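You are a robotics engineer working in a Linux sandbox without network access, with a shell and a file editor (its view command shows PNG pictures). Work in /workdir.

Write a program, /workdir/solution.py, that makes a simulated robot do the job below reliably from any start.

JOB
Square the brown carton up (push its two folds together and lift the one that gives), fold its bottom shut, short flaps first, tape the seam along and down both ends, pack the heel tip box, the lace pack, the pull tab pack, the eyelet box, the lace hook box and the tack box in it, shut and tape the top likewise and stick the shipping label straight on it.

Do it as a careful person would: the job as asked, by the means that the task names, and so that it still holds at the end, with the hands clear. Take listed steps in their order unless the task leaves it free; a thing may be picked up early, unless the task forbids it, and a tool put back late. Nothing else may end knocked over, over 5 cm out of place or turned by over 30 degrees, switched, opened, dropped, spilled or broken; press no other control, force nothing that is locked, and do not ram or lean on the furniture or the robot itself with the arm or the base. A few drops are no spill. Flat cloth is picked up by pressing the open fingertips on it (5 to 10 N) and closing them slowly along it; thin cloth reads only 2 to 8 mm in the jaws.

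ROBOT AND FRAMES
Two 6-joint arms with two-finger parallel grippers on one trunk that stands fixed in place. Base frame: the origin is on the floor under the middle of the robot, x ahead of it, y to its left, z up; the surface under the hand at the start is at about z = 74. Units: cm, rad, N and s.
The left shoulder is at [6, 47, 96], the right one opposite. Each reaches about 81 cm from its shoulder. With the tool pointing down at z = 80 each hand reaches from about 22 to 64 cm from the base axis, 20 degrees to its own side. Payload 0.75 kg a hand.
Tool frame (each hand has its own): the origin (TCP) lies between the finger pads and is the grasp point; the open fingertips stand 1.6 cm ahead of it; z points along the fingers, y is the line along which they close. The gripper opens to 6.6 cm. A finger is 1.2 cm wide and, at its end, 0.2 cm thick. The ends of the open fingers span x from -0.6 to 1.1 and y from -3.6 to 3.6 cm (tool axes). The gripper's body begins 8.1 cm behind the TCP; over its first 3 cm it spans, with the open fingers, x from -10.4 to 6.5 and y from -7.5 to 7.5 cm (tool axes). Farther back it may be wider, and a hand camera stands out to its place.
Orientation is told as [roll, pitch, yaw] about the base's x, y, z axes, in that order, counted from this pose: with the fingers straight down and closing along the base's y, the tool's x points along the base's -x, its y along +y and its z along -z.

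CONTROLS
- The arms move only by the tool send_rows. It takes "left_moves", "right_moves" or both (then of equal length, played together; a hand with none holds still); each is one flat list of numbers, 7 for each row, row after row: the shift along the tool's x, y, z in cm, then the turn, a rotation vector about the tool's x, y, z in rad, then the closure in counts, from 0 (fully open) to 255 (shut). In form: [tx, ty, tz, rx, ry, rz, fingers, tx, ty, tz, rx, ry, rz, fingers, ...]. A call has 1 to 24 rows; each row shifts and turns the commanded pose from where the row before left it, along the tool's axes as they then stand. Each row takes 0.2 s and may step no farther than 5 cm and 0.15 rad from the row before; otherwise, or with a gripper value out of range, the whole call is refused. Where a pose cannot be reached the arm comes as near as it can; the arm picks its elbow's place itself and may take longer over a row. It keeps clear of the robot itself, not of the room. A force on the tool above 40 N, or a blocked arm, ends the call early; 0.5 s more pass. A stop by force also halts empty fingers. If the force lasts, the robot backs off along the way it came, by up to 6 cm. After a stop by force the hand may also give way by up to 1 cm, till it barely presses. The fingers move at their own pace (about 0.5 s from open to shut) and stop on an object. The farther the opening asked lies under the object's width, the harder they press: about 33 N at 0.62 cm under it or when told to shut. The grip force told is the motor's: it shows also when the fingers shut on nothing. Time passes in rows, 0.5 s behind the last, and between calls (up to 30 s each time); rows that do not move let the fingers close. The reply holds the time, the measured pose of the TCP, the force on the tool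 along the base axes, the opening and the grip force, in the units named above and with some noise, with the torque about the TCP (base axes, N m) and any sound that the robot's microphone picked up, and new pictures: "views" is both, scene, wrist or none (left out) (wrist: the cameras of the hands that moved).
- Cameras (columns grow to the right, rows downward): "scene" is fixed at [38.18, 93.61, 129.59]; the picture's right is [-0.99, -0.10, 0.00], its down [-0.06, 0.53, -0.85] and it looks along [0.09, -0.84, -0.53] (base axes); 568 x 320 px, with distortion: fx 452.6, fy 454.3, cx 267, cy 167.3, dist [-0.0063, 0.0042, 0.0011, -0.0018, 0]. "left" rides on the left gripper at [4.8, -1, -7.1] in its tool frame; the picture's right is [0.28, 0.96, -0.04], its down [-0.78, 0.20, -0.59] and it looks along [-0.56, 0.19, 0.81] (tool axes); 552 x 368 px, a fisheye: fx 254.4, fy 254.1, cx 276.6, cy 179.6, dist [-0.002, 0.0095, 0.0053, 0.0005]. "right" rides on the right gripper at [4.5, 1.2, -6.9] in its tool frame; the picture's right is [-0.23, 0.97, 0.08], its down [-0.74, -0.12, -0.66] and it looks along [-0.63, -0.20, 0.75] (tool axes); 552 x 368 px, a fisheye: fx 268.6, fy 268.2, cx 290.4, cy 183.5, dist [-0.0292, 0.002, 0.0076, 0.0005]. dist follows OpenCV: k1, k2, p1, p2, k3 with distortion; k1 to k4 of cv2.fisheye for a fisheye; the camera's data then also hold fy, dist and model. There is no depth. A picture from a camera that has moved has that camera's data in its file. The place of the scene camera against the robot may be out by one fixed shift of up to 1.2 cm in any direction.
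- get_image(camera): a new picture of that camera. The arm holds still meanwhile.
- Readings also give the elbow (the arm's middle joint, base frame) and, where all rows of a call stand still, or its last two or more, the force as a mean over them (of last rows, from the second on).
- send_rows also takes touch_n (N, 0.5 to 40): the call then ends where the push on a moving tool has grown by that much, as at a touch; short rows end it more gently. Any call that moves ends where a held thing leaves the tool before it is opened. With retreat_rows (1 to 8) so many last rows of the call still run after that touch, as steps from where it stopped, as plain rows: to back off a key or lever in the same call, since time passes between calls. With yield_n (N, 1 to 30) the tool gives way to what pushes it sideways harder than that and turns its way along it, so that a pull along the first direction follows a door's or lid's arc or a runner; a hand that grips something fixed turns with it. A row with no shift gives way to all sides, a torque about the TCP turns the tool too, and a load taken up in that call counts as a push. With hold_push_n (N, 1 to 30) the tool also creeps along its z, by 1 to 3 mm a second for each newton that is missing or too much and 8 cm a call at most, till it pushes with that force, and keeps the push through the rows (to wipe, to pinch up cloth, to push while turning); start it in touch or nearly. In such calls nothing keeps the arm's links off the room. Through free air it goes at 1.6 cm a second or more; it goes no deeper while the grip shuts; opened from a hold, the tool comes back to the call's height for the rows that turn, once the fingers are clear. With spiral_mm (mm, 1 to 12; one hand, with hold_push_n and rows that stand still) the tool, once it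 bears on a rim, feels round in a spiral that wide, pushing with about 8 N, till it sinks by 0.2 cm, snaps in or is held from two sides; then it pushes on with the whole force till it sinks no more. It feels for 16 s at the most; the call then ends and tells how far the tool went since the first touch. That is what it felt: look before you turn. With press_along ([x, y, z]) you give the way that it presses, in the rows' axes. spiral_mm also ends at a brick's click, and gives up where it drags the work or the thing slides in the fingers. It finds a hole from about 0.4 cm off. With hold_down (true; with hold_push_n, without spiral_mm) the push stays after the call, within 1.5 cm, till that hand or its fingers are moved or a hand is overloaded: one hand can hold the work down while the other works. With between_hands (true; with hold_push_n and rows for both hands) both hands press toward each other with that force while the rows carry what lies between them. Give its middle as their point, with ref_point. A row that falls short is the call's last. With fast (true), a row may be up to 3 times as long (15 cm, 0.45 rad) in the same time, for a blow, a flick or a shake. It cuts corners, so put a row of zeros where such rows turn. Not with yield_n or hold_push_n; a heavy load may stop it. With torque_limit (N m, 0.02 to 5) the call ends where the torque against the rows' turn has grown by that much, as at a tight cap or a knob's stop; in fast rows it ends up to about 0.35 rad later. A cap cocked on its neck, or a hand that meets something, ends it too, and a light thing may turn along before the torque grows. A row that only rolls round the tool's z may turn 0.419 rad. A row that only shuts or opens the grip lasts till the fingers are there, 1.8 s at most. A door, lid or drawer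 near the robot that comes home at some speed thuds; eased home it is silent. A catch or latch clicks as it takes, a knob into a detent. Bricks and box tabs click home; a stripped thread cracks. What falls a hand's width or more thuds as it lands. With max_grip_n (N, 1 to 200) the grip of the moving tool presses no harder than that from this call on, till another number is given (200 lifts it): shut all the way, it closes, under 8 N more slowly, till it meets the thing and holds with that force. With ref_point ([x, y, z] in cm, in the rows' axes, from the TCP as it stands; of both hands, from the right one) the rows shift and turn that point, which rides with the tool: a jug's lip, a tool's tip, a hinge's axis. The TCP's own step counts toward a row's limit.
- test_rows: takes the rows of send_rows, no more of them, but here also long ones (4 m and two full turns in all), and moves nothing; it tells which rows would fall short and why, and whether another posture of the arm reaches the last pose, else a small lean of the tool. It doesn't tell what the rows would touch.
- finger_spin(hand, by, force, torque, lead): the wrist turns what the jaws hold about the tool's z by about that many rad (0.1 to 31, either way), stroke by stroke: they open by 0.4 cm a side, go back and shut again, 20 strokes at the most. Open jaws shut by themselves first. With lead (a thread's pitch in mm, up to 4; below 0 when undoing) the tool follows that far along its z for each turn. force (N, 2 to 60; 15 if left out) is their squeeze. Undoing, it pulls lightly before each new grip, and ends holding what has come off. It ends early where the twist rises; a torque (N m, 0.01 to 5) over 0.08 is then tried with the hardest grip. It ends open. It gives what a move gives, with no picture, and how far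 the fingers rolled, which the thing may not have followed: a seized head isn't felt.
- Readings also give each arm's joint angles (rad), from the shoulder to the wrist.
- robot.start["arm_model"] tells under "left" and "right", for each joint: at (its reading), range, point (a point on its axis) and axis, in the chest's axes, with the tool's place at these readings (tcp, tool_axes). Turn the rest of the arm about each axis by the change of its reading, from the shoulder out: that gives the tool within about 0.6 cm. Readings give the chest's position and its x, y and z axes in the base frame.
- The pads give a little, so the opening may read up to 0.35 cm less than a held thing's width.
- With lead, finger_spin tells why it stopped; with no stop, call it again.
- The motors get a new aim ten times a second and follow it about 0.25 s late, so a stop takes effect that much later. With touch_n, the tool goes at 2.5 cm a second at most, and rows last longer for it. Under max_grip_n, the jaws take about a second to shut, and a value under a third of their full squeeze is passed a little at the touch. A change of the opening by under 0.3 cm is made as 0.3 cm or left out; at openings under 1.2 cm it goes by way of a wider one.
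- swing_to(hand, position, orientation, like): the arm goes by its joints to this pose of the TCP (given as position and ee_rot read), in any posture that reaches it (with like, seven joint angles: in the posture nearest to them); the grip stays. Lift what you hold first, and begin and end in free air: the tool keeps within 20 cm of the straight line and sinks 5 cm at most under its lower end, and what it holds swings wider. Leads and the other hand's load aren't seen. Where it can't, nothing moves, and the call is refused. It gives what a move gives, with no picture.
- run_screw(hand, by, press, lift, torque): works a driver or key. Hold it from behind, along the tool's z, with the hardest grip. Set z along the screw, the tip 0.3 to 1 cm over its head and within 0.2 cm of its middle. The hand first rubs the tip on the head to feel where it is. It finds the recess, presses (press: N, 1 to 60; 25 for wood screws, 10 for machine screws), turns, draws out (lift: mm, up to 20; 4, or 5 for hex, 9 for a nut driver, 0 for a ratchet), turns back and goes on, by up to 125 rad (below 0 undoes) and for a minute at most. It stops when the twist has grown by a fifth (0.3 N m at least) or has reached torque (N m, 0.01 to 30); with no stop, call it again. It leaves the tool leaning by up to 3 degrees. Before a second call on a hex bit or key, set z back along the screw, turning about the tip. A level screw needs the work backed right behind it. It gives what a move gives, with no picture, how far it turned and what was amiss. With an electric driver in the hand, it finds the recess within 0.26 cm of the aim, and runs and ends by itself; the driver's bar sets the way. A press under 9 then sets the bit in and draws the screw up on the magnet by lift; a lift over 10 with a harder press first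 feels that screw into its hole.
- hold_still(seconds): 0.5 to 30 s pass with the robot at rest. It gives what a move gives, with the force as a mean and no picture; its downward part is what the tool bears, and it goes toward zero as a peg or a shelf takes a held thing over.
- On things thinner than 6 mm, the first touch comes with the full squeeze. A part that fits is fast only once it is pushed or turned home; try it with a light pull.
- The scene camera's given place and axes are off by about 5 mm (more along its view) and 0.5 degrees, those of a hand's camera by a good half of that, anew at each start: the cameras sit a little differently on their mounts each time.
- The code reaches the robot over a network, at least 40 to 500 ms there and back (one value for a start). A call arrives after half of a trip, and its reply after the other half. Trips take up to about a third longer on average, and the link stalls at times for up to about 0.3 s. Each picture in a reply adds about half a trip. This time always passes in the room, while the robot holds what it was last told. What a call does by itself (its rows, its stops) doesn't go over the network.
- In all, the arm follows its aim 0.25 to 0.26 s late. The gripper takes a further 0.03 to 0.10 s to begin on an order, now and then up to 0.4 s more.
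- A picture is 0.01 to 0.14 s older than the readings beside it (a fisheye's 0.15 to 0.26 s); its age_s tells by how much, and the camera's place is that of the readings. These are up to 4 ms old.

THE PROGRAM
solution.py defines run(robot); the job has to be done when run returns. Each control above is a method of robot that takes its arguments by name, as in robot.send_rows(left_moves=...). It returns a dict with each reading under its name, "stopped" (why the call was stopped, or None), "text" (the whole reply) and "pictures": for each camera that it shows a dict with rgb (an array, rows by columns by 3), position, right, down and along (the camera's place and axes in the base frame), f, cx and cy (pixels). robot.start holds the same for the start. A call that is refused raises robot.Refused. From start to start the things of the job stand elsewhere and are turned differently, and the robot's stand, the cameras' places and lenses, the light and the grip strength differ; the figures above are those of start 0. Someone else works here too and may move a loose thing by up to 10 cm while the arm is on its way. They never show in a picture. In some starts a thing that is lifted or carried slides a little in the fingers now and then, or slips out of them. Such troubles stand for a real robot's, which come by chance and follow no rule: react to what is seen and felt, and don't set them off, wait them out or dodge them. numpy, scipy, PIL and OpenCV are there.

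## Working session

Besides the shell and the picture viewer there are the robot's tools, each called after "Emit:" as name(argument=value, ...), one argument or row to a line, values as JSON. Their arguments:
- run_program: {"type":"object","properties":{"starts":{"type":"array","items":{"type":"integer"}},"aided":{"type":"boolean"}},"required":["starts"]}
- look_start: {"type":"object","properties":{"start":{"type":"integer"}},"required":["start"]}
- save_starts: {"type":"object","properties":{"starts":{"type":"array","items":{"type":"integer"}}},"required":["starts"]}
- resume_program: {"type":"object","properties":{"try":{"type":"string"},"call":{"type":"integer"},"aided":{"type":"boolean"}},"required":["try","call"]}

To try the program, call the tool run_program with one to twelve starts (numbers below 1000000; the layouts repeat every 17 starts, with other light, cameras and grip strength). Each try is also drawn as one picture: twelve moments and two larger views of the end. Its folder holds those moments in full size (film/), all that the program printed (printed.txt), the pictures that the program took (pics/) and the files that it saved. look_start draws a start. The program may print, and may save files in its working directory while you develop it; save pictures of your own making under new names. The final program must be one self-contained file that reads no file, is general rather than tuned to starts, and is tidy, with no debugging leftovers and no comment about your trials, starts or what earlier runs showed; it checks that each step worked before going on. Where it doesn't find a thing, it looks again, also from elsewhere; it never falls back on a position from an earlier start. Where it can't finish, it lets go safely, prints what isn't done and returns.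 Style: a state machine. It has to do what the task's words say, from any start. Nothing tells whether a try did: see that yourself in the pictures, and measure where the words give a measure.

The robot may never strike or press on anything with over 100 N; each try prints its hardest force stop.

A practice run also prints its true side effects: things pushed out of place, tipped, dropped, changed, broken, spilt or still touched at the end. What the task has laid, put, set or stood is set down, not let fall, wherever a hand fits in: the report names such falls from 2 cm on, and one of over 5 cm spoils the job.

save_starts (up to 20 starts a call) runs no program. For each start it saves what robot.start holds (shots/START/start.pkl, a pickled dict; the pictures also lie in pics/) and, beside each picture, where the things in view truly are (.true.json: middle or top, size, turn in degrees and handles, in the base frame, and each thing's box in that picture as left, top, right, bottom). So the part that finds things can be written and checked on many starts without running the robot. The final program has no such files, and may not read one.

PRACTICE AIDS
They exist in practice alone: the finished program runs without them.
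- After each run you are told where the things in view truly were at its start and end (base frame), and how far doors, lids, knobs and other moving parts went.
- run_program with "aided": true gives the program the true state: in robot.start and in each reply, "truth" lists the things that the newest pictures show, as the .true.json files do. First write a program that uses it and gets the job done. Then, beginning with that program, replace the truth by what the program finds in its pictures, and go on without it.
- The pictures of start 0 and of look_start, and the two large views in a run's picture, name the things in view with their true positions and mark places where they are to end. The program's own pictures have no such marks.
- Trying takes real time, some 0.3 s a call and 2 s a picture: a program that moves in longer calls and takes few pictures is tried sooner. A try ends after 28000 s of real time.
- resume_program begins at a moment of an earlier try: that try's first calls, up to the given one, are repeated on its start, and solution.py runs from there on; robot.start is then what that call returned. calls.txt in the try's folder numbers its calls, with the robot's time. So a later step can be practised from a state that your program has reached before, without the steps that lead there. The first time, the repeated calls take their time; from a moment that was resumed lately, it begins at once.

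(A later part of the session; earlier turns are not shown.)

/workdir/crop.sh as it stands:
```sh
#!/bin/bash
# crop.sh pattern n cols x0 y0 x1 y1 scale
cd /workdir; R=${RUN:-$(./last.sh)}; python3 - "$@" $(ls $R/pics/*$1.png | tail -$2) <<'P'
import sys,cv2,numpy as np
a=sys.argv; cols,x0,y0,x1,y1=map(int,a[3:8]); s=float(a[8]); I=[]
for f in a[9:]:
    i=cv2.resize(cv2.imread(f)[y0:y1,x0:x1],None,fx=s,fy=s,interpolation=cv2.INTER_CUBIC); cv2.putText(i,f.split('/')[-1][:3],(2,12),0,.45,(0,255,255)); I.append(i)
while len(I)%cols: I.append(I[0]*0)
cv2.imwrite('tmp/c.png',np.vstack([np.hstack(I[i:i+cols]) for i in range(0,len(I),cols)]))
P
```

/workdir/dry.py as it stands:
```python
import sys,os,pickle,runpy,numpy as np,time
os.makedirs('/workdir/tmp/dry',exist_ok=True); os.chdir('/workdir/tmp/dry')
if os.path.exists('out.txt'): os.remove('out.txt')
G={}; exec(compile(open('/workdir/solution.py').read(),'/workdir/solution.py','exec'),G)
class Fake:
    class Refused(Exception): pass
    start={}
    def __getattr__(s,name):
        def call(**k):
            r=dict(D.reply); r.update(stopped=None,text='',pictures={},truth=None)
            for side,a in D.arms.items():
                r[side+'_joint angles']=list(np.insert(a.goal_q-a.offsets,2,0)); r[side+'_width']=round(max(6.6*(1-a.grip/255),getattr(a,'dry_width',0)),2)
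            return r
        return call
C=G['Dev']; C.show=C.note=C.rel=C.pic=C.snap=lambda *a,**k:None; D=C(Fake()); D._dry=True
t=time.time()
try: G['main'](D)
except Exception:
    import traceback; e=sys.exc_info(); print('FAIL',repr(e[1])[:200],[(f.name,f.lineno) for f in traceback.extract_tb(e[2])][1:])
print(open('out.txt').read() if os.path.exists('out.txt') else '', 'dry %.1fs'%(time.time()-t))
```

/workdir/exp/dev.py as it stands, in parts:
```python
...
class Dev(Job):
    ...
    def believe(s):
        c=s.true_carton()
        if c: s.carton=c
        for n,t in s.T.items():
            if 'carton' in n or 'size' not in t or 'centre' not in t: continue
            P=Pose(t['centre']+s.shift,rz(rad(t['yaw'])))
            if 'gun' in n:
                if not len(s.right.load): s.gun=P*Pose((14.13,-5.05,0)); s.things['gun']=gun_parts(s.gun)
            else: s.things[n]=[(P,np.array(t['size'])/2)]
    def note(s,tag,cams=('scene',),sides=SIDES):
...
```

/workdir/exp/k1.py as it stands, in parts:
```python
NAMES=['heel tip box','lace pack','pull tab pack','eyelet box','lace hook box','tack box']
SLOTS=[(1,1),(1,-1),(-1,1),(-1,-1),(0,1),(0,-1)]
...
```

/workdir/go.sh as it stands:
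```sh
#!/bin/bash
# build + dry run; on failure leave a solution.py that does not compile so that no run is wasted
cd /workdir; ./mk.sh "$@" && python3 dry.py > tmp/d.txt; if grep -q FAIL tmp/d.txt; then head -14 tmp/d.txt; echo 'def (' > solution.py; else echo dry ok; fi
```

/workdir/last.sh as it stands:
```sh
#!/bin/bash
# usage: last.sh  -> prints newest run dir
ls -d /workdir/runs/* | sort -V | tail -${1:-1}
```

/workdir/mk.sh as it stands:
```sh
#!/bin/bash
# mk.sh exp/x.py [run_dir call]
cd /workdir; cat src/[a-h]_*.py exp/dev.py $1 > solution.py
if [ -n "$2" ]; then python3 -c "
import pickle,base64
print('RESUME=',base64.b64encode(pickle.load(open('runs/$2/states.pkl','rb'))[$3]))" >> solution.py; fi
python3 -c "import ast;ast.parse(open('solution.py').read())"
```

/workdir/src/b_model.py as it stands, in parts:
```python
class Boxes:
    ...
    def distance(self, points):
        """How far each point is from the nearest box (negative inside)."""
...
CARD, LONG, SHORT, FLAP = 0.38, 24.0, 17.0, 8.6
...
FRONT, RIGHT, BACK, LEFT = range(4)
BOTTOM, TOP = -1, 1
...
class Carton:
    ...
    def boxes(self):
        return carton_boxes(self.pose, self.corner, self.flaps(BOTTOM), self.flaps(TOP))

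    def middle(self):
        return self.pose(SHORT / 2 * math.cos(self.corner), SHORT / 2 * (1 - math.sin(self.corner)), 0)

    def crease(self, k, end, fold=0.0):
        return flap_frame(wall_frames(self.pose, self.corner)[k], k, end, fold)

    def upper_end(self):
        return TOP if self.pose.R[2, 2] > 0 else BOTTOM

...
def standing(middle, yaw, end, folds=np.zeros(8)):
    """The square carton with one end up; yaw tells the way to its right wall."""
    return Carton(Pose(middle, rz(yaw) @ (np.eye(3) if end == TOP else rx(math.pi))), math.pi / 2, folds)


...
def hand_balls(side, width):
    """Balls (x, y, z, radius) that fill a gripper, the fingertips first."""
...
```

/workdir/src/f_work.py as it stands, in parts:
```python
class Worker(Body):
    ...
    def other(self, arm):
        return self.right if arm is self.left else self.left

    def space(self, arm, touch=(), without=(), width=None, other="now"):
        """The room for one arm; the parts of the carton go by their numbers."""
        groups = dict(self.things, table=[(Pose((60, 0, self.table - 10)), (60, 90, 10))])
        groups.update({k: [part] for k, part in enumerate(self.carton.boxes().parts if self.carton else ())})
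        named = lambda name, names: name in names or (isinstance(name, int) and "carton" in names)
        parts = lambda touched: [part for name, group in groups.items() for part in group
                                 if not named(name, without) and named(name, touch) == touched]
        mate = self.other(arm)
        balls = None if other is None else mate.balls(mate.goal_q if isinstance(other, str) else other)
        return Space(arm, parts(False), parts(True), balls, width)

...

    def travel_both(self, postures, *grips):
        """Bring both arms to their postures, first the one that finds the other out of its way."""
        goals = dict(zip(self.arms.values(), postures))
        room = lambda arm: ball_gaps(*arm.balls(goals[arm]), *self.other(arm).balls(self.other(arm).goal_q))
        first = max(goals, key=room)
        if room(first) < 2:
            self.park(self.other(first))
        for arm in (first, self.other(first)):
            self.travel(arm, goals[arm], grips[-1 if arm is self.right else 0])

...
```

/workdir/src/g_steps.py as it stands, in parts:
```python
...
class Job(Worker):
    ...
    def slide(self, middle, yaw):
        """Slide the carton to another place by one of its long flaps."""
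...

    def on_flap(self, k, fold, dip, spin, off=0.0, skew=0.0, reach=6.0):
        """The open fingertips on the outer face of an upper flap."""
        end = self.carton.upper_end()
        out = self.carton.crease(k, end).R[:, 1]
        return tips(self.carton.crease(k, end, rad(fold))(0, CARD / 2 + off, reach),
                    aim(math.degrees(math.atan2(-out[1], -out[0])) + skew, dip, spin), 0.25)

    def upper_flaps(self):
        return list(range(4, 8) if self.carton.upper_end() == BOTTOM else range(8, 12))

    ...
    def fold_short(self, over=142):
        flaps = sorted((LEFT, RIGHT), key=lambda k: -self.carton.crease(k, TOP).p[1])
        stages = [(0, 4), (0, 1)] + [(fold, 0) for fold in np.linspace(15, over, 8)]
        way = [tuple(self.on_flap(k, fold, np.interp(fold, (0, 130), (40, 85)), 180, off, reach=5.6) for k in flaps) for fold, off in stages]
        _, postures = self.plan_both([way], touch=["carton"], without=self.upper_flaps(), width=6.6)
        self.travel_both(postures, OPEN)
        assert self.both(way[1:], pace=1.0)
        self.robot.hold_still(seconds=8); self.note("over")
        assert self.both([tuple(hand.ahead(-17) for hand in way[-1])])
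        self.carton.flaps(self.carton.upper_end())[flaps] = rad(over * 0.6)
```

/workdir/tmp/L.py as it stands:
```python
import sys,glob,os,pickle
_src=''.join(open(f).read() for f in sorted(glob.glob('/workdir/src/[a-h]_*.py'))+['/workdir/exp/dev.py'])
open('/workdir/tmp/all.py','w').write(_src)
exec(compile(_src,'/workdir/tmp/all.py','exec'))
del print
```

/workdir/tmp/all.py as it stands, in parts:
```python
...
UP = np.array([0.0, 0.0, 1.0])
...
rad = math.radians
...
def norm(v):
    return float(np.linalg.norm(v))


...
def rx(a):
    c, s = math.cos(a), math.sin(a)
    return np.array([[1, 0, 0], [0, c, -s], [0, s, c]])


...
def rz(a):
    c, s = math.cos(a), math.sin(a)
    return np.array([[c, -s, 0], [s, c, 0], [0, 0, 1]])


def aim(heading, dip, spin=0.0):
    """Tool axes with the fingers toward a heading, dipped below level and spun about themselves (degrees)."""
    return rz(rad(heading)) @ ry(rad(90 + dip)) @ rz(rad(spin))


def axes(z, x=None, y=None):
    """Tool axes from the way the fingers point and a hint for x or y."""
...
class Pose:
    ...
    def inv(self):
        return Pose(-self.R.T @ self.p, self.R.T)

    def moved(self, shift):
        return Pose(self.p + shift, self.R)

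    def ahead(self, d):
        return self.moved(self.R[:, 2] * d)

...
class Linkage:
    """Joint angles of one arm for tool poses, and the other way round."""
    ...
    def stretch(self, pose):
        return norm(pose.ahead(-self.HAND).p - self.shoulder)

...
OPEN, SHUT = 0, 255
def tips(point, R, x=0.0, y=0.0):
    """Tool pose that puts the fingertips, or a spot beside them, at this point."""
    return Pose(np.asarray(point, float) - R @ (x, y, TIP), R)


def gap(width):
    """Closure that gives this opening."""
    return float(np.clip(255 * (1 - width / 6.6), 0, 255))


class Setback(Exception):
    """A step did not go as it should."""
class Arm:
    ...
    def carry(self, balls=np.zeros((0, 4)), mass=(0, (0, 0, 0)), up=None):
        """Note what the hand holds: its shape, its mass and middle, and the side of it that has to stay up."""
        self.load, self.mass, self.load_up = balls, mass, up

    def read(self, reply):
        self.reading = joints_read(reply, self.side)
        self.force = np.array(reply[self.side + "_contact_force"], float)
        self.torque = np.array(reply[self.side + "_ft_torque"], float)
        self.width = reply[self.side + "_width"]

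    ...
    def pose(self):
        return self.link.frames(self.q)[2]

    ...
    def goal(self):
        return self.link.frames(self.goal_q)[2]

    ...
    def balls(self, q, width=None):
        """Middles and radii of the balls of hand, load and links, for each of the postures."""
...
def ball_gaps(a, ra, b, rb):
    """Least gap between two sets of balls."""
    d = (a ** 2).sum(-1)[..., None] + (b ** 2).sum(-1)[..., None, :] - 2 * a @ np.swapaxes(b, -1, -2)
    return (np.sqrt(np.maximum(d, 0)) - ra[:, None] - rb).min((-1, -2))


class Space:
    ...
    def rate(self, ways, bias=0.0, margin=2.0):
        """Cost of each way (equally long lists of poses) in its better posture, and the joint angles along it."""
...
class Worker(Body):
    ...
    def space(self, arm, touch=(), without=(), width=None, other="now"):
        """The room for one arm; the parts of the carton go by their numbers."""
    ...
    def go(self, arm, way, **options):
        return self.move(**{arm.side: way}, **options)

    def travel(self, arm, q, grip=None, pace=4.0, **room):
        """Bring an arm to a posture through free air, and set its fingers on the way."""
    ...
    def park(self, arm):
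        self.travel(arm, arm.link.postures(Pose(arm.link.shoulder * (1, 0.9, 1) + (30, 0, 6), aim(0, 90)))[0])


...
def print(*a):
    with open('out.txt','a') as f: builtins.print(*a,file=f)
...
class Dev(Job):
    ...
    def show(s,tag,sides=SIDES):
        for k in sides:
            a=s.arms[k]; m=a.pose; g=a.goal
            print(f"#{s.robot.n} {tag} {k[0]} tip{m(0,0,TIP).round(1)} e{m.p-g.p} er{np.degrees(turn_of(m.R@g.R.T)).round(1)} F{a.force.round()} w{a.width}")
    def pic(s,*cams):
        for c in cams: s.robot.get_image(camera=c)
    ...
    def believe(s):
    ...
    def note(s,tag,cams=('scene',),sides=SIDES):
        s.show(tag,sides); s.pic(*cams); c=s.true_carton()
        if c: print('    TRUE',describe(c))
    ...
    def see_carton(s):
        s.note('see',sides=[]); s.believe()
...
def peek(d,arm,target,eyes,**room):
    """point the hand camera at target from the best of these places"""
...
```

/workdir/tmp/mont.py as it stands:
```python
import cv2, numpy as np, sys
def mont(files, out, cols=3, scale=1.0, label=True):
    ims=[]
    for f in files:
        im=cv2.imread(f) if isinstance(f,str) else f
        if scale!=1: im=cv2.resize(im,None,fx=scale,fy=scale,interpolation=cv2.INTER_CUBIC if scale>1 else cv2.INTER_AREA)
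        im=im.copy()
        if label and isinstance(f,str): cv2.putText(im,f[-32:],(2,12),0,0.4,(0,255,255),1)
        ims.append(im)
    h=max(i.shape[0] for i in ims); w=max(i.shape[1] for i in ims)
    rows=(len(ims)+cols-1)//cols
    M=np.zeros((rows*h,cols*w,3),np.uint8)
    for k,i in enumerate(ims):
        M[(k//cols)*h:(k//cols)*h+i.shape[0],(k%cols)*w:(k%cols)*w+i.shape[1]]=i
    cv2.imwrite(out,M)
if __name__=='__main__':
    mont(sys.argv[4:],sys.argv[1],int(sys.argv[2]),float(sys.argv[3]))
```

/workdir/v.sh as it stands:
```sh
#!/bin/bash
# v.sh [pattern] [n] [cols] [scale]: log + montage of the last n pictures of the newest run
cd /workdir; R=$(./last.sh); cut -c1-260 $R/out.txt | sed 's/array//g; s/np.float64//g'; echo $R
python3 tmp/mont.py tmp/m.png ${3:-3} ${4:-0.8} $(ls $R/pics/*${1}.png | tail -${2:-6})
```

View /workdir/tmp/m.png

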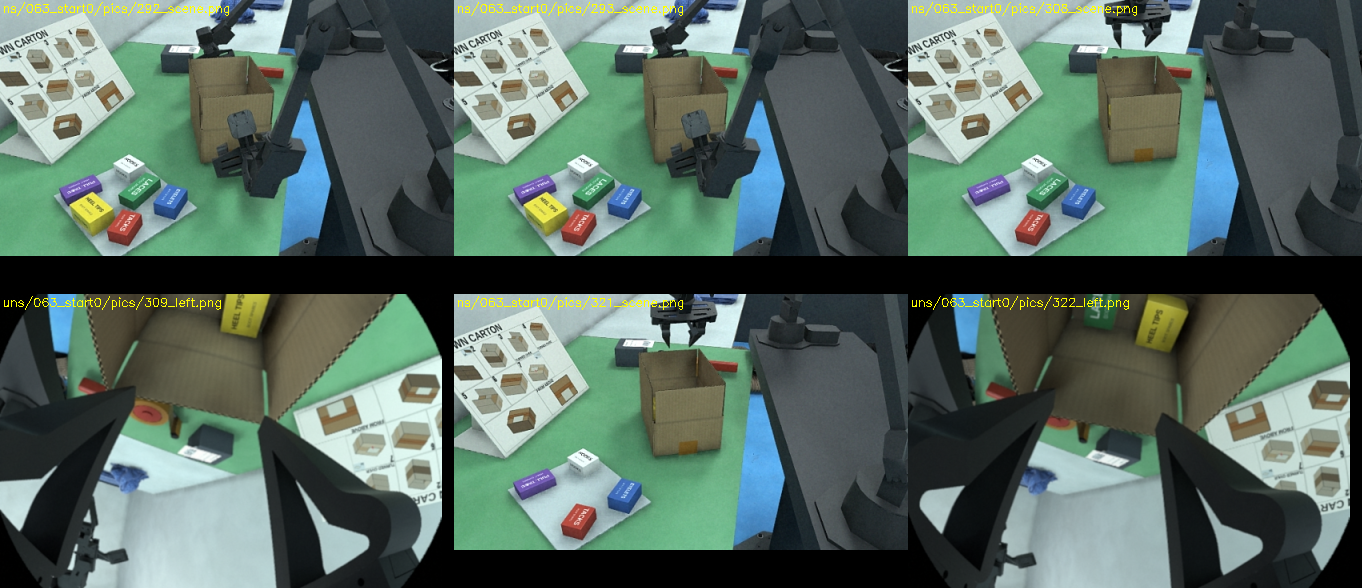

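View /workdir/runs/063_start0/film.png

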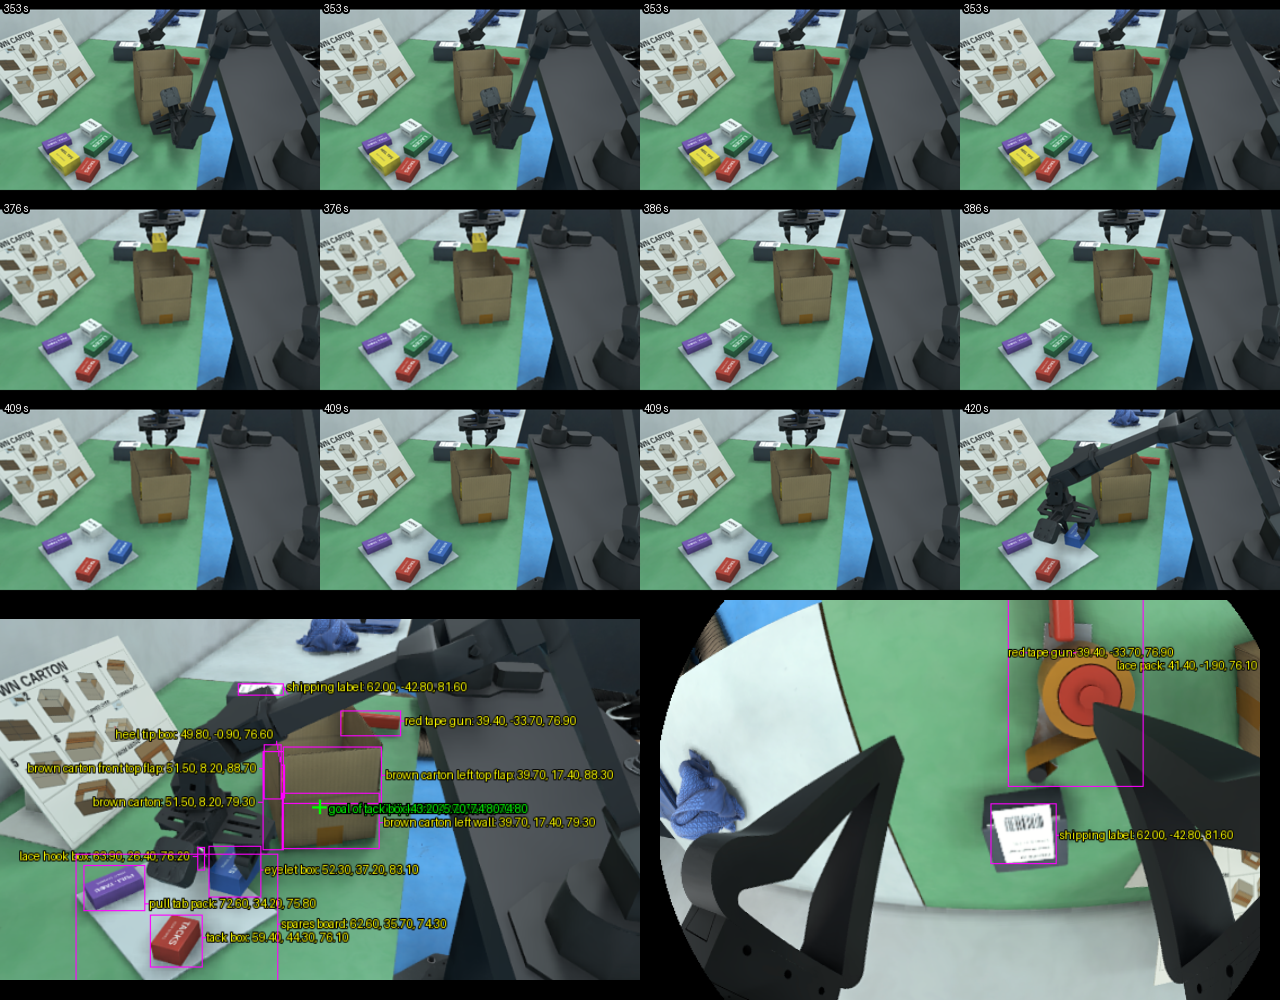

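```bash
cd /workdir/tmp && cat > q.py <<'E'
from L import *
import builtins
c=standing((0,0,5.25),0,TOP,np.radians([90]*4+[0]*4)); B=c.boxes()
hb=hand_balls('left',5.6)
for x,leans in((7,(20,28,36)),(0,(-8,0,10,20)),(-7.5,(-28,-20,-14,-8))):
 for lean in leans:
  o=[]
  for roll in(14,20,-14,-20):
    R=rx(rad(roll))@aim(0,90-lean); P=tips((x,11*R[1,2],0.76+1.3),R)
    b=np.vstack([hb,(-0.7,0,-16,3.8),(0,0,-20,4.2)]); d=B.distance(P(b[:,:3]))-b[:,3]; d[:14]=9; i=d.argmin(); o.append('%5.2f%s'%(d[i],b[i,:3].round(1)))
  builtins.print(x,lean,*o)
E
python3 q.py
```

```text
7 20 -1.63[ -8.6   0.  -11.7] -1.63[ -8.6   0.  -11.7] -1.63[ -8.6   0.  -11.7] -1.63[ -8.6   0.  -11.7]
7 28  0.55[ -8.6   0.  -11.7]  0.55[ -8.6   0.  -11.7]  0.55[ -8.6   0.  -11.7]  0.55[ -8.6   0.  -11.7]
7 36  0.87[-1.1 -5.9 -9.4]  0.98[-1.1 -5.9 -9.4]  0.87[-1.1  5.9 -9.4]  0.98[-1.1  5.9 -9.4]
0 -8 -1.47[ -8.6   0.  -11.7] -1.47[ -8.6   0.  -11.7] -1.47[ -8.6   0.  -11.7] -1.47[ -8.6   0.  -11.7]
0 0  0.30[ -8.6   0.  -11.7]  0.30[ -8.6   0.  -11.7]  0.30[ -8.6   0.  -11.7]  0.30[ -8.6   0.  -11.7]
0 10  0.98[-1.1 -5.9 -9.4]  1.14[-1.1 -5.9 -9.4]  0.98[-1.1  5.9 -9.4]  1.14[-1.1  5.9 -9.4]
0 20  0.93[-1.1 -5.9 -9.4]  1.08[-1.1 -5.9 -9.4]  0.93[-1.1  5.9 -9.4]  1.08[-1.1  5.9 -9.4]
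-7.5 -28  0.90[-1.1  5.9 -9.4]  1.03[-1.1  5.9 -9.4]  0.90[-1.1 -5.9 -9.4]  1.03[-1.1 -5.9 -9.4]
-7.5 -20  0.93[-1.1  5.9 -9.4]  1.08[-1.1  5.9 -9.4]  0.93[-1.1 -5.9 -9.4]  1.08[-1.1 -5.9 -9.4]
-7.5 -14  0.42[ 5.2 -1.3 -8.4]  0.42[ 5.2 -1.3 -8.4]  0.42[ 5.2 -1.3 -8.4]  0.42[ 5.2 -1.3 -8.4]
-7.5 -8 -0.71[ 5.2 -1.3 -8.4] -0.71[ 5.2 -1.3 -8.4] -0.71[ 5.2 -1.3 -8.4] -0.71[ 5.2 -1.3 -8.4]
```

```bash
cd /workdir && cat >> src/g_steps.py <<'E'

    def pack(self, name, x, row):
        """Take an item by its sides and set it down in the carton, so far along one of the two rows."""
        arm, ((item, half),) = self.left, self.things[name]
        along = self.carton.pose.R[:, 0] * np.sign(self.carton.pose.R[:, 0] @ (self.carton.middle() - arm.link.shoulder))
        floor = Pose((*self.carton.middle()[:2], self.table + 2 * CARD), axes(UP, x=along))
        low = max(2 * half[2] - 1.9, 0.7)

        def inside(x, above, lean, spin, roll=20):
            R = rx(rad(roll * row)) @ aim(0, 90 - lean, spin)
            return floor * tips((x, 11 * R[1, 2], low + 0.34 * half[1] + above), R, 0.25)

        puts = [(lean, spin) for lean in range(-44, 45, 4) for spin in (0, 180)]
        put_ways = [[inside(0.5 * x, 21, lean + 8, spin, 8), inside(0.85 * x, 9, lean, spin), inside(0.95 * x, 2.5, lean, spin),
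                     inside(x, 0, lean, spin)] for lean, spin in puts]
        put_cost, put_q = self.space(arm, ["carton", "table"], width=2 * half[1] + 0.9).rate(put_ways, margin=1.2)
        picks = [(tilt, heading, roll) for tilt in range(-54, 55, 9) for heading in (0, 180) for roll in (0, -8, 8, -16, 16, -26, 26)]
        pick_ways = []
        for tilt, heading, roll in picks:
            grasp = item * tips((0, 0, low - half[2] + abs(roll) / 25), aim(heading, 90 - tilt) @ rx(rad(roll)), 0.25)
            pick_ways.append([grasp.ahead(-2).moved(UP * 4), grasp])
        width = min(2 * half[1] + 1.4, 6.6)
        pick_cost, pick_q = self.space(arm, ["table"], [name], width).rate(pick_ways, np.array([abs(r) / 7 + (t / 60) ** 2 for t, _, r in picks]), 1.0)
        twist = np.abs(np.array([tilt for tilt, _, _ in picks])[:, None] - [lean * (-1 if spin else 1) for lean, spin in puts])
        cost = pick_cost[:, None] + put_cost + (twist / 18) ** 2
        i, j = np.unravel_index(cost.argmin(), cost.shape)
        print(name, picks[i], puts[j], pick_cost[i], put_cost[j], twist[i, j]); assert cost[i, j] < 12
        self.travel(arm, pick_q[i][0], gap(width))
        assert self.go(arm, [pick_ways[i][1], None], pace=1.0)
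        self.go(arm, (None, SHUT), max_grip_n=10); arm.dry_width = 2 * half[1]
        del self.things[name]
        held = pick_ways[i][1].inv() * item
        arm.carry(np.array([(*held(s * (half[0] - half[1]), 0, 0), half[1] * 1.15) for s in (-1, 1)]), (0.1, held.p))
        assert self.go(arm, pick_ways[i][0])
        self.travel(arm, put_q[j][0], pace=3.0)
        assert self.go(arm, put_ways[j][1:], pace=1.2); self.show("in", ["left"])
        arm.carry(); arm.dry_width = 0
        assert self.go(arm, [(None, gap(arm.width + 0.9)), None, None, put_ways[j][3].ahead(-2.5)] + put_ways[j][1::-1])
        return floor
E
cat > exp/k2.py <<'E'
NAMES=['heel tip box','lace pack','pull tab pack','eyelet box','lace hook box','tack box']
SLOTS=[(1,1),(1,-1),(-1,1),(-1,-1),(0,1),(0,-1)]
def main(d):
    d.see_carton(); d.park(d.right); H=[d.things[n][0][1][0] for n in NAMES]; X=[0]*6
    for r in(0,1):
        g=(LONG-2*sum(H[r::2]))/4; X[r]=12-g-H[r]; X[r+2]=-12+g+H[r+2]; X[r+4]=H[r+2]-H[r]
    for n,x,s in zip(NAMES,X,SLOTS):
        floor=d.pack(n,x,s[1]); d.note('out',('scene','left'),[]); d.believe()
        t=d._fresh.get(n)
        if t: print('      want %.1f'%x,floor.inv()(t['centre']+d.shift),t['yaw'],t['tilt'])
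        for m in NAMES[:NAMES.index(n)+1]: d.things.pop(m,None)
    for m in NAMES: d.T.pop(m,None)
    peek(d,d.left,floor.p,[floor(-6,0,34)]); d.pic('left')
E
./go.sh exp/k2.py 059_start0 241; cat tmp/d.txt
```

```text
dry ok
heel tip box (-27, 0, 0) (28, 180) 0.41341954589406116 0.6861542239139866 1
lace pack (-18, 0, 0) (32, 180) 1.0309230674030874 3.10597394621861 14
pull tab pack (-27, 180, -16) (-16, 0) 4.315134766328701 1.3239659006407267 11
eyelet box (-18, 0, 0) (-16, 0) 0.22212940177945809 9.591228065173333 2
lace hook box (18, 180, 0) (16, 0) 0.156636461585652 0.17577389279776084 2
tack box (18, 180, 0) (16, 0) 0.1956820514756954 0.11390790184086431 2
 dry 1.5s
```

Emit:
resume_program(
  try="059_start0",
  call=241,
  aided=true,
)

```text
start 0: the program ran to its end; ended at 437 s after 32 calls; force stops 0; side effects: none; picture: runs/064_start0/film.png
truly, at the start (base frame, cm): brown carton middle [41.6, 9.6, 74.2], turned -88.0 degrees; heel tip box middle [66.9, 41.7, 76.5], turned 143.0 degrees; brown carton inside top [37.1, 9.5, 82.9], turned -88.0 degrees; lace pack middle [59.4, 33.4, 75.9], turned 64.0 degrees; pull tab pack middle [72.6, 34.2, 75.8], turned 44.0 degrees; eyelet box middle [52.0, 36.4, 76.2], turned 74.0 degrees; lace hook box middle [63.9, 26.4, 76.2], turned 145.0 degrees; tack box middle [59.4, 44.3, 76.1], turned 78.0 degrees; shipping label middle [62.0, -42.8, 81.6], turned -89.0 degrees; brown carton back bottom flap middle [32.7, -7.7, 75.2], turned to 0.0 degrees (shut 90.0, open 0.0); brown carton front bottom flap middle [32.2, 9.3, 74.2], turned to 0.0 degrees (shut 90.0, open 0.0); brown carton left bottom flap middle [32.5, 12.8, 74.9], turned to 0.0 degrees (shut 90.0, open 0.0); brown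 carton back wall middle [42.1, -7.4, 75.2], turned to 178.0 degrees (shut 90.0, open 0.0); brown carton left wall middle [41.5, 13.1, 74.9], turned to 2.0 degrees (shut 90.0, open 0.0); brown carton back top flap middle [51.5, -7.1, 75.2], turned to 0.0 degrees (shut 90.0, open 0.0); brown carton front top flap middle [51.0, 9.9, 74.2], turned to 0.0 degrees (shut 90.0, open 0.0)
truly, at the end (base frame, cm): brown carton middle [51.0, 8.3, 79.3], turned -75.0 degrees; heel tip box middle [48.8, -0.5, 76.6], turned 105.0 degrees; brown carton inside top [42.6, 6.1, 74.8], turned -75.0 degrees; lace pack middle [40.8, -1.5, 76.1], turned 107.0 degrees; pull tab pack middle [44.9, 13.7, 75.9], turned 110.0 degrees; eyelet box middle [52.0, 36.4, 76.2], turned 74.0 degrees; lace hook box middle [63.9, 26.4, 76.2], turned 145.0 degrees; tack box middle [59.4, 44.3, 76.1], turned 78.0 degrees; shipping label middle [62.0, -42.8, 81.6], turned -89.0 degrees; brown carton front top flap middle [51.0, 8.3, 88.7], turned to -0.1 degrees (shut 90.0, open 0.0); brown carton left top flap middle [39.4, 17.8, 88.3], turned to -0.1 degrees (shut 90.0, open 0.0); brown carton back top flap middle [34.4, 3.8, 88.7], turned to 1.3 degrees (shut 90.0, open 0.0); brown carton right top flap middle [45.9, -5.7, 88.3], turned to 0.0 degrees (shut 90.0, open 0.0); brown carton left wall middle [39.4, 17.8, 79.3], turned to 89.8 degrees (shut 90.0, open 0.0); brown carton back wall middle [34.3, 3.7, 79.3], turned to 90.2 degrees (shut 90.0, open 0.0); brown carton left bottom flap middle [40.6, 13.6, 74.6], turned to 89.9 degrees (shut 90.0, open 0.0)
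truly, parts that move: brown carton back bottom flap turns from 90 (shut) to 0 (open) degrees: 0 at the start, 0 to 90.2 on the way, 90.2 at the end; brown carton front bottom flap turns from 90 (shut) to 0 (open) degrees: 0 at the start, 0 to 90.2 on the way, 90.1 at the end; brown carton left bottom flap turns from 90 (shut) to 0 (open) degrees: 0 at the start, 0 to 89.9 on the way, 89.9 at the end; brown carton back wall turns from 90 (shut) to 0 (open) degrees: 178 at the start, 90.2 to 178 on the way, 90.2 at the end; brown carton left wall turns from 90 (shut) to 0 (open) degrees: 2 at the start, 2 to 89.8 on the way, 89.8 at the end; brown carton back top flap turns from 90 (shut) to 0 (open) degrees: 0 at the start, 0 to 1.3 on the way, 1.3 at the end; brown carton front top flap turns from 90 (shut) to 0 (open) degrees: 0 at the start, -0.1 to 0 on the way, -0.1 at the end; brown carton right top flap turns from 90 (shut) to 0 (open) degrees: 0 at the start, 0 to 0 on the way, 0 at the end
```

```bash
cd /workdir && ./v.sh 'left' 6 3 0.7
```

```text
    TRUE mid[43.   6.2 79.4] x[ 0.25 -0.97  0.  ] z[-0.  0.  1.] corner 89.8 flaps[90 90 90 90  1  0  1  0]
heel tip box (-27, 0, 0) (28, 180) 0.41341954589406116 0.6861542239139866 1
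#251 in l tip[48.2  0.2 77.6] e[0.02 0.27 0.19] er[-0.1 -0.3 -0.5] F[-11.  14.   6.] w5.24
    TRUE mid[43.   6.2 79.4] x[ 0.25 -0.97 -0.  ] z[-0. -0.  1.] corner 89.8 flaps[90 90 90 90  0  0  1  0]
      want 7.6 [7.64 3.89 1.84] 107.0 0
lace pack (-18, 0, 0) (32, 180) 1.0309230674030874 3.147018076955696 14
#260 in l tip[41.6 -1.  76.8] e[ 0.01 -0.02  0.6 ] er[-0.4 -0.1 -0.3] F[-13.  11.   8.] w4.12
    TRUE mid[43.4  6.  79.4] x[ 0.26 -0.96  0.  ] z[0. 0. 1.] corner 89.8 flaps[90 90 90 90  0  0  1  0]
      want 6.8 [ 7.07 -3.4   1.34] 107.0 0
pull tab pack (-27, 180, -16) (-16, 0) 4.315116082001035 1.8653975204004722 11
#270 in l tip[45.4 13.9 76.8] e[0.32 0.07 0.6 ] er[-0.1 -0.4 -0.2] F[-3.  3.  9.] w4.22
    TRUE mid[43.4  6.  79.4] x[ 0.26 -0.96  0.  ] z[0. 0. 1.] corner 89.8 flaps[90 90 90 90  0  0  1  0]
      want -7.3 [-6.8   4.21  1.14] 110.0 0
eyelet box (-9, 180, 0) (-12, 0) 0.1189745409039199 12.22612336418109 3
FAIL AssertionError() [('main', 1144), ('pack', 967)]
/workdir/runs/064_start0
```

View /workdir/tmp/m.png

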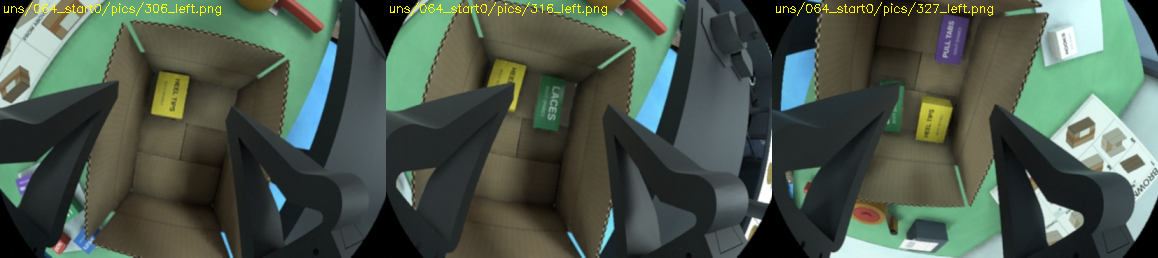

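```bash
cd /workdir && python3 - <<'E'
s=open('src/g_steps.py').read()
s=s.replace("inside(0.5 * x, 21, lean + 8, spin, 8), inside(0.85 * x, 9, lean, spin), inside(0.95 * x, 2.5, lean, spin)","inside(0.4 * x, 20, max(lean, 12), spin, 8), inside(0.85 * x, 8, max(lean, 0.7 * lean), spin), inside(0.95 * x, 2.5, lean, spin)")
open('src/g_steps.py','w').write(s)
s=open('exp/k2.py').read()
s=s.replace("d.see_carton(); d.park(d.right); H=[d.things[n][0][1][0] for n in NAMES]","H=[d.T[n]['size'][0]/2 for n in NAMES]").replace("in zip(NAMES,X,SLOTS):","in list(zip(NAMES,X,SLOTS))[3:]:")
open('exp/k2.py','w').write(s)
E
python3 -c "
import pickle; print(list(pickle.load(open('runs/064_start0/states.pkl','rb')))[-3:])"; ./go.sh exp/k2.py 064_start0 273; cat tmp/d.txt
```

```text
[271, 272, 273]
dry ok
eyelet box (-18, 0, 0) (-16, 0) 0.22466680503616077 11.442928467398897 2
lace hook box (18, 180, 0) (16, 0) 0.1403911651470263 0.2931411706505958 2
tack box (18, 180, 0) (16, 0) 0.18837180212512356 0.09312350704600135 2
 dry 0.7s
```

```bash
cd /workdir/tmp && cat > q.py <<'E'
from L import *
import builtins
lk=Linkage('left',(6,47,96))
for mid,yaw in(((43.4,6),-75),((42,8),-75),((40,8),-75),((42,12),-70),((45,14),-60)):
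  floor=Pose((*mid,74.8),rz(rad(yaw))); o=[]
  for x,lean in((-8,-20),(-8,-28),(7.5,20),(7.5,32),(0,12)):
    for row in(1,-1):
      R=rx(rad(20*row))@aim(0,90-lean); o.append(round(lk.stretch(floor*tips((x,11*R[1,2],2),R,.25)),1))
  builtins.print(mid,yaw,o)
E
python3 q.py
```

```text
(43.4, 6) -75 [53.7, 56.8, 56.3, 59.1, 54.3, 57.5, 50.8, 53.8, 50.1, 53.6]
(42, 8) -75 [51.2, 54.4, 53.8, 56.7, 51.9, 55.1, 48.4, 51.5, 47.7, 51.2]
(40, 8) -75 [50.0, 53.0, 52.6, 55.3, 50.7, 53.6, 47.1, 50.0, 46.4, 49.8]
(42, 12) -70 [48.5, 51.4, 51.1, 53.7, 49.1, 52.1, 45.6, 48.5, 44.9, 48.2]
(45, 14) -60 [49.7, 52.0, 52.4, 54.4, 50.4, 52.7, 46.6, 48.9, 45.9, 48.5]
```

```bash
cd /workdir && python3 - <<'E'
s=open('src/g_steps.py').read()
s=s.replace("skew=0.0, reach=6.0):","skew=0.0, reach=6.0, along=0.0):").replace("(0, CARD / 2 + off, reach),","(along, CARD / 2 + off, reach),")
s+='''
    def tuck(self):
        """One hand holds both short flaps down while the other folds a long flap over them."""
        carton, end, plans = self.carton, self.carton.upper_end(), []
        stages = ((0, 4), (0, 1), (20, 0), (40, 0), (60, 0), (80, 0), (95, 0), (103, 0), (80, 0), (55, 1), (40, 4))
        for holder in self.arms.values():
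            folder = self.other(holder)
            for k in (FRONT, BACK):
                lid = Pose(carton.lid().p, axes(UP, y=-carton.crease(k, end).R[:, 1]))
                sweep = [(carton.crease(k, end, rad(fold)).ahead(FLAP / 2), (LONG / 2, CARD / 2, FLAP / 2)) for fold in range(0, 91, 15)]
                wedges = [[lid * tips((0, y, z), aim(-90, dip, spin + twist), 0.25) for z in (11, 4, -2)]
                          for y in (2.8, 3.5, 4.2) for dip in (84, 90, 96) for spin in (0, 180) for twist in (0, -10, 10)]
                cost, q = self.space(holder, without=self.upper_flaps()[1::2], width=6.6, other=None, extra=sweep).rate(wedges, margin=1.2)
                i = cost.argmin()
                pushes = [[self.on_flap(k, fold, np.interp(fold, (0, 90), dips), spin, off, skew, along=along) for fold, off in stages]
                          for dips in ((15, 40), (30, 60)) for spin in (0, 90, 180, 270) for skew in (-50, -25, 0, 25, 50) for along in (-7, 7)]
                cost2, q2 = self.space(folder, ["carton"], self.upper_flaps(), 0, q[i][-1]).rate(pushes)
                j = cost2.argmin(); print("tuck", holder.side, k, i, cost[i], j, cost2[j])
                plans.append((cost[i] + cost2[j], holder, k, wedges[i], q[i][0], pushes[j], q2[j][0]))
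        cost, holder, k, wedge, q, push, q2 = min(plans, key=lambda plan: plan[0])
        folder = self.other(holder); assert cost < 10
        self.travel_both((q, q2)[::1 if holder is self.left else -1], *(OPEN, SHUT)[::1 if holder is self.left else -1])
        assert self.go(holder, wedge[1:], pace=1.2); self.note("wedged")
        for p in push[1:-3]:
            assert self.go(folder, p, pace=1.0); self.note("push", sides=[folder.side])
            assert norm(folder.pose.p - folder.goal.p) < 2.5
        self.robot.hold_still(seconds=8)
        assert self.go(holder, wedge[1::-1]); self.note("out", sides=[])
        assert self.go(folder, push[-3:]); self.note("free", sides=[])
'''
open('src/g_steps.py','w').write(s)
s=open('src/f_work.py').read()
s=s.replace('other="now"):','other="now", extra=()):').replace("dict(self.things, table=","dict(self.things, extra=extra, table=")
open('src/f_work.py','w').write(s)
s=open('exp/k2.py').read()
s=s.replace("    for n,x,s in","    d.slide((41,8),rad(-75)); d.see_carton()\n    for m in NAMES[:3]: d.things.pop(m,None)\n    for n,x,s in")
s+='''    d.fold_short(122); d.see_carton()
    for m in NAMES: d.things.pop(m,None)
    d.tuck()
'''
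open('exp/k2.py','w').write(s)
s=open('exp/dev.py').read()
s=s.replace("            else: s.things[n]=","            elif norm((P.p-s.carton.middle())[:2])<11: s.things.pop(n,None)\n            else: s.things[n]=")
open('exp/dev.py','w').write(s)
E
./go.sh exp/k2.py 064_start0 273; cat tmp/d.txt
```

```text
FAIL Setback('the hands have no room to work') [('main', 1182), ('fold_short', 935), ('plan_both', 1112), ('plan_both', 745)]
shift left (2, 0, 0, 180) 0.03278238154229553
eyelet box (-18, 0, 0) (-16, 0) 0.1959217618312114 1.4764682968135465 2
lace hook box (18, 180, 0) (16, 0) 0.14828501707950328 0.2878354062771166 2
tack box (9, 180, 0) (8, 0) 0.11758735296406322 0.09370445406633283 1
left cost [0.19] stretch [28. 30. 32. 35. 37. 38. 40. 42. 43. 44.]
   slack [0.73 0.79 0.89 0.84 0.8  0.76 0.73 0.69 0.59 0.51] bend [0.7 0.7 0.6 0.6 0.6 0.6 0.7 0.7 0.8 0.8]
   slack [0.73 0.79 0.89 0.84 0.76 0.56 0.41 0.28 0.18 0.09] bend [-0.7 -0.7 -0.6 -0.6 -0.6 -0.6 -0.7 -0.7 -0.8 -0.8]
   free [6.4 6.2 6.1 6.  5.8 5.5 5.2 4.5 3.5 2.5]
right cost [21.78] stretch [50. 51. 52. 53. 54. 55. 57. 58. 58. 59.]
   slack [0.49 0.46 0.42 0.38 0.34 0.29 0.25 0.2  0.16 0.11] bend [1.1 1.1 1.1 1.1 1.1 1.1 1.2 1.2 1.3 1.4]
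   slack [0.49 0.46 0.42 0.38 0.34 0.29 0.25 0.2  0.15 0.06] bend [-1.1 -1.1 -1.1 -1.1 -1.1 -1.1 -1.2 -1.2 -1.3 -1.4]
   free [ 2.9  2.7  2.4  2.2  1.8  1.3  0.7  0.2 -0.3 -0.7]
 dry 1.1s
FAIL Setback('the hands have no room to work') [('main', 1182), ('fold_short', 935), ('plan_both', 1112), ('plan_both', 745)]
shift left (2, 0, 0, 180) 0.03278238154229553
eyelet box (-18, 0, 0) (-16, 0) 0.1959217618312114 1.4764682968135465 2
lace hook box (18, 180, 0) (16, 0) 0.14828501707950328 0.2878354062771166 2
tack box (9, 180, 0) (8, 0) 0.11758735296406322 0.09370445406633283 1
left cost [0.19] stretch [28. 30. 32. 35. 37. 38. 40. 42. 43. 44.]
   slack [0.73 0.79 0.89 0.84 0.8  0.76 0.73 0.69 0.59 0.51] bend [0.7 0.7 0.6 0.6 0.6 0.6 0.7 0.7 0.8 0.8]
   slack [0.73 0.79 0.89 0.84 0.76 0.56 0.41 0.28 0.18 0.09] bend [-0.7 -0.7 -0.6 -0.6 -0.6 -0.6 -0.7 -0.7 -0.8 -0.8]
   free [6.4 6.2 6.1 6.  5.8 5.5 5.2 4.5 3.5 2.5]
right cost [21.78] stretch [50. 51. 52. 53. 54. 55. 57. 58. 58. 59.]
   slack [0.49 0.46 0.42 0.38 0.34 0.29 0.25 0.2  0.16 0.11] bend [1.1 1.1 1.1 1.1 1.1 1.1 1.2 1.2 1.3 1.4]
   slack [0.49 0.46 0.42 0.38 0.34 0.29 0.25 0.2  0.15 0.06] bend [-1.1 -1.1 -1.1 -1.1 -1.1 -1.1 -1.2 -1.2 -1.3 -1.4]
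   free [ 2.9  2.7  2.4  2.2  1.8  1.3  0.7  0.2 -0.3 -0.7]
 dry 1.1s
```

```bash
cd /workdir && python3 - <<'E'
s=open('src/f_work.py').read()
s=s.replace("    def travel_both(",'''    def plan_pair(self, left_ways, right_ways, bias=(0.0, 0.0), limit=12.0, margin=2.0, **room):
        """The best way for each hand, such that the two keep apart: the pairs of poses, and the first postures."""
        (cost_l, q_l), (cost_r, q_r) = (self.space(arm, other=None, **room).rate(ways, np.asarray(b), margin)
                                        for arm, ways, b in zip(self.arms.values(), (left_ways, right_ways), bias))
        best = (limit, None, None)
        for i in np.argsort(cost_l)[:25]:
            for j in np.argsort(cost_r)[:25]:
                if cost_l[i] + cost_r[j] < best[0]:
                    apart = ball_gaps(*self.left.balls(q_l[i], room.get("width")), *self.right.balls(q_r[j], room.get("width"))).min()
                    cost = cost_l[i] + cost_r[j] + max(2.5 - apart, 0) ** 2 + 20 * max(0.5 - apart, 0)
                    best = min(best, (cost, i, j), key=lambda entry: entry[0])
        self.cost, i, j = best
        print("   pair", best, cost_l.min(), cost_r.min())
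        if i is None:
            raise Setback("the hands have no room to work")
        return list(zip(left_ways[i], right_ways[j])), (q_l[i][0], q_r[j][0])

    def travel_both(''')
open('src/f_work.py','w').write(s)
s=open('src/g_steps.py').read()
a=s.index("        way = [tuple(self.on_flap(k, fold, np.interp(fold, (0, 130)"); b=s.index("        self.travel_both(postures, OPEN)",a)
s=s[:a]+'''        ways = [[[self.on_flap(k, fold, np.interp(fold, (0, 130), (40, dip)), spin, off, skew, 5.6) for fold, off in stages]
                 for dip in (65, 75, 85) for spin in (0, 180) for skew in (0, -12, 12)] for k in flaps]
        way, postures = self.plan_pair(*ways, touch=["carton"], without=self.upper_flaps()[1::2], width=6.6, margin=1.0)
'''+s[b:]
open('src/g_steps.py','w').write(s)
E
./go.sh exp/k2.py 064_start0 273 | head -1; cat tmp/d.txt
```

```text
dry ok
shift left (2, 0, 0, 180) 0.03278238154229553
eyelet box (-18, 0, 0) (-16, 0) 0.1959217618312114 1.4764682968135465 2
lace hook box (18, 180, 0) (16, 0) 0.14828501707950328 0.2878354062771166 2
tack box (9, 180, 0) (8, 0) 0.11758735296406322 0.09370445406633283 1
   pair (np.float64(1.8001219287766732), np.int64(3), np.int64(3)) 0.5222909077474516 1.2778310210292216
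tuck left 0 27 0.445341962501776 0 inf
tuck left 2 27 0.6011301072766901 44 0.1359244543820161
tuck right 0 0 inf 68 0.17960642278070393
tuck right 2 0 inf 43 0.10705730585351057
 dry 2.6s
```

Emit:
resume_program(
  try="064_start0",
  call=273,
  aided=true,
)

```text
start 0: the program ran to its end; ended at 504 s after 28 calls; force stops 0; side effects: none; picture: runs/065_start0/film.png
truly, at the start (base frame, cm): brown carton middle [41.6, 9.6, 74.2], turned -88.0 degrees; heel tip box middle [66.9, 41.7, 76.5], turned 143.0 degrees; brown carton inside top [37.1, 9.5, 82.9], turned -88.0 degrees; lace pack middle [59.4, 33.4, 75.9], turned 64.0 degrees; pull tab pack middle [72.6, 34.2, 75.8], turned 44.0 degrees; eyelet box middle [52.0, 36.4, 76.2], turned 74.0 degrees; lace hook box middle [63.9, 26.4, 76.2], turned 145.0 degrees; tack box middle [59.4, 44.3, 76.1], turned 78.0 degrees; shipping label middle [62.0, -42.8, 81.6], turned -89.0 degrees; brown carton back bottom flap middle [32.7, -7.7, 75.2], turned to 0.0 degrees (shut 90.0, open 0.0); brown carton front bottom flap middle [32.2, 9.3, 74.2], turned to 0.0 degrees (shut 90.0, open 0.0); brown carton left bottom flap middle [32.5, 12.8, 74.9], turned to 0.0 degrees (shut 90.0, open 0.0); brown carton back wall middle [42.1, -7.4, 75.2], turned to 178.0 degrees (shut 90.0, open 0.0); brown carton left wall middle [41.5, 13.1, 74.9], turned to 2.0 degrees (shut 90.0, open 0.0); brown carton back top flap middle [51.5, -7.1, 75.2], turned to 0.0 degrees (shut 90.0, open 0.0); brown carton front top flap middle [51.0, 9.9, 74.2], turned to 0.0 degrees (shut 90.0, open 0.0)
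truly, at the end (base frame, cm): brown carton middle [49.0, 10.0, 79.3], turned -76.0 degrees; heel tip box middle [46.6, 1.2, 76.6], turned 104.0 degrees; brown carton inside top [40.6, 7.8, 74.8], turned -76.0 degrees; lace pack middle [38.6, 0.3, 76.1], turned 107.0 degrees; pull tab pack middle [42.5, 16.1, 75.9], turned 105.0 degrees; eyelet box middle [35.0, 14.6, 76.4], turned -76.0 degrees; lace hook box middle [43.9, 8.9, 77.2], turned 111.0 degrees; tack box middle [59.3, 44.3, 76.1], turned 78.0 degrees; shipping label middle [62.0, -42.8, 81.6], turned -89.0 degrees; spares board middle [62.6, 35.7, 74.3], turned -132.0 degrees; red tape gun middle [39.4, -33.7, 76.9], turned -6.0 degrees; brown carton left top flap middle [37.5, 19.6, 88.3], turned to -0.1 degrees (shut 90.0, open 0.0); brown carton left wall middle [37.5, 19.6, 79.3], turned to 89.8 degrees (shut 90.0, open 0.0); brown carton front top flap middle [49.0, 10.0, 88.7], turned to -0.1 degrees (shut 90.0, open 0.0); brown carton left bottom flap middle [38.6, 15.4, 74.6], turned to 89.9 degrees (shut 90.0, open 0.0); label feeder middle [64.6, -42.8, 77.8], turned -89.0 degrees
truly, parts that move: brown carton back bottom flap turns from 90 (shut) to 0 (open) degrees: 0 at the start, 0 to 90.2 on the way, 90.2 at the end; brown carton front bottom flap turns from 90 (shut) to 0 (open) degrees: 0 at the start, 0 to 90.2 on the way, 90.1 at the end; brown carton left bottom flap turns from 90 (shut) to 0 (open) degrees: 0 at the start, 0 to 89.9 on the way, 89.9 at the end; brown carton back wall turns from 90 (shut) to 0 (open) degrees: 178 at the start, 90.2 to 178 on the way, 90.2 at the end; brown carton left wall turns from 90 (shut) to 0 (open) degrees: 2 at the start, 2 to 89.8 on the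 way, 89.8 at the end; brown carton back top flap turns from 90 (shut) to 0 (open) degrees: 0 at the start, 0 to 1.3 on the way, 0.3 at the end; brown carton front top flap turns from 90 (shut) to 0 (open) degrees: 0 at the start, -0.1 to 0 on the way, -0.1 at the end; brown carton right top flap turns from 90 (shut) to 0 (open) degrees: 0 at the start, 0 to 0 on the way, 0 at the end
```

```bash
cd /workdir && ./v.sh 'left' 1 1 1 | grep -v "^tuck"; ./crop.sh scene 12 4 150 0 480 240 1.0
```

```text
shift left (2, 0, 0, 180) 0.03278238154229553
    TRUE mid[41.3  7.8 79.4] x[ 0.25 -0.97 -0.  ] z[-0. -0.  1.] corner 89.8 flaps[90 90 90 90  0  0  0  0]
eyelet box (-18, 0, 0) (-16, 0) 0.1959217618312114 1.4919412021122818 2
#284 in l tip[35.9 14.5 77. ] e[0.11 0.02 0.09] er[ 0.2  0.1 -0.3] F[ 3. -3.  3.] w4.71
    TRUE mid[41.3  7.8 79.4] x[ 0.25 -0.97  0.  ] z[0. 0. 1.] corner 89.8 flaps[90 90 90 90  0  0  0  0]
      want -8.1 [-7.98 -3.7   1.64] -76.0 0
lace hook box (18, 180, 0) (16, 0) 0.14770597501143154 0.09732413352029232 2
#293 in l tip[45.2  8.1 77.8] e[ 0.3  -0.12  0.77] er[-0.7 -0.7 -0.3] F[-3.  2. 11.] w4.74
    TRUE mid[41.3  7.8 79.4] x[ 0.25 -0.97  0.  ] z[-0.  0.  1.] corner 89.8 flaps[90 90 90 90  0  0  0  0]
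      want 0.2 [-0.23  3.5   2.44] 111.0 29
tack box (9, 180, 0) (8, 0) 0.1157233388769873 0.032073392789873534 1
   TXT 300 stopped in row 4 (left hand): the held thing left the tool; the commanded pose is now the measured one
FAIL AssertionError() [('main', 1194), ('pack', 992)]
/workdir/runs/065_start0
```

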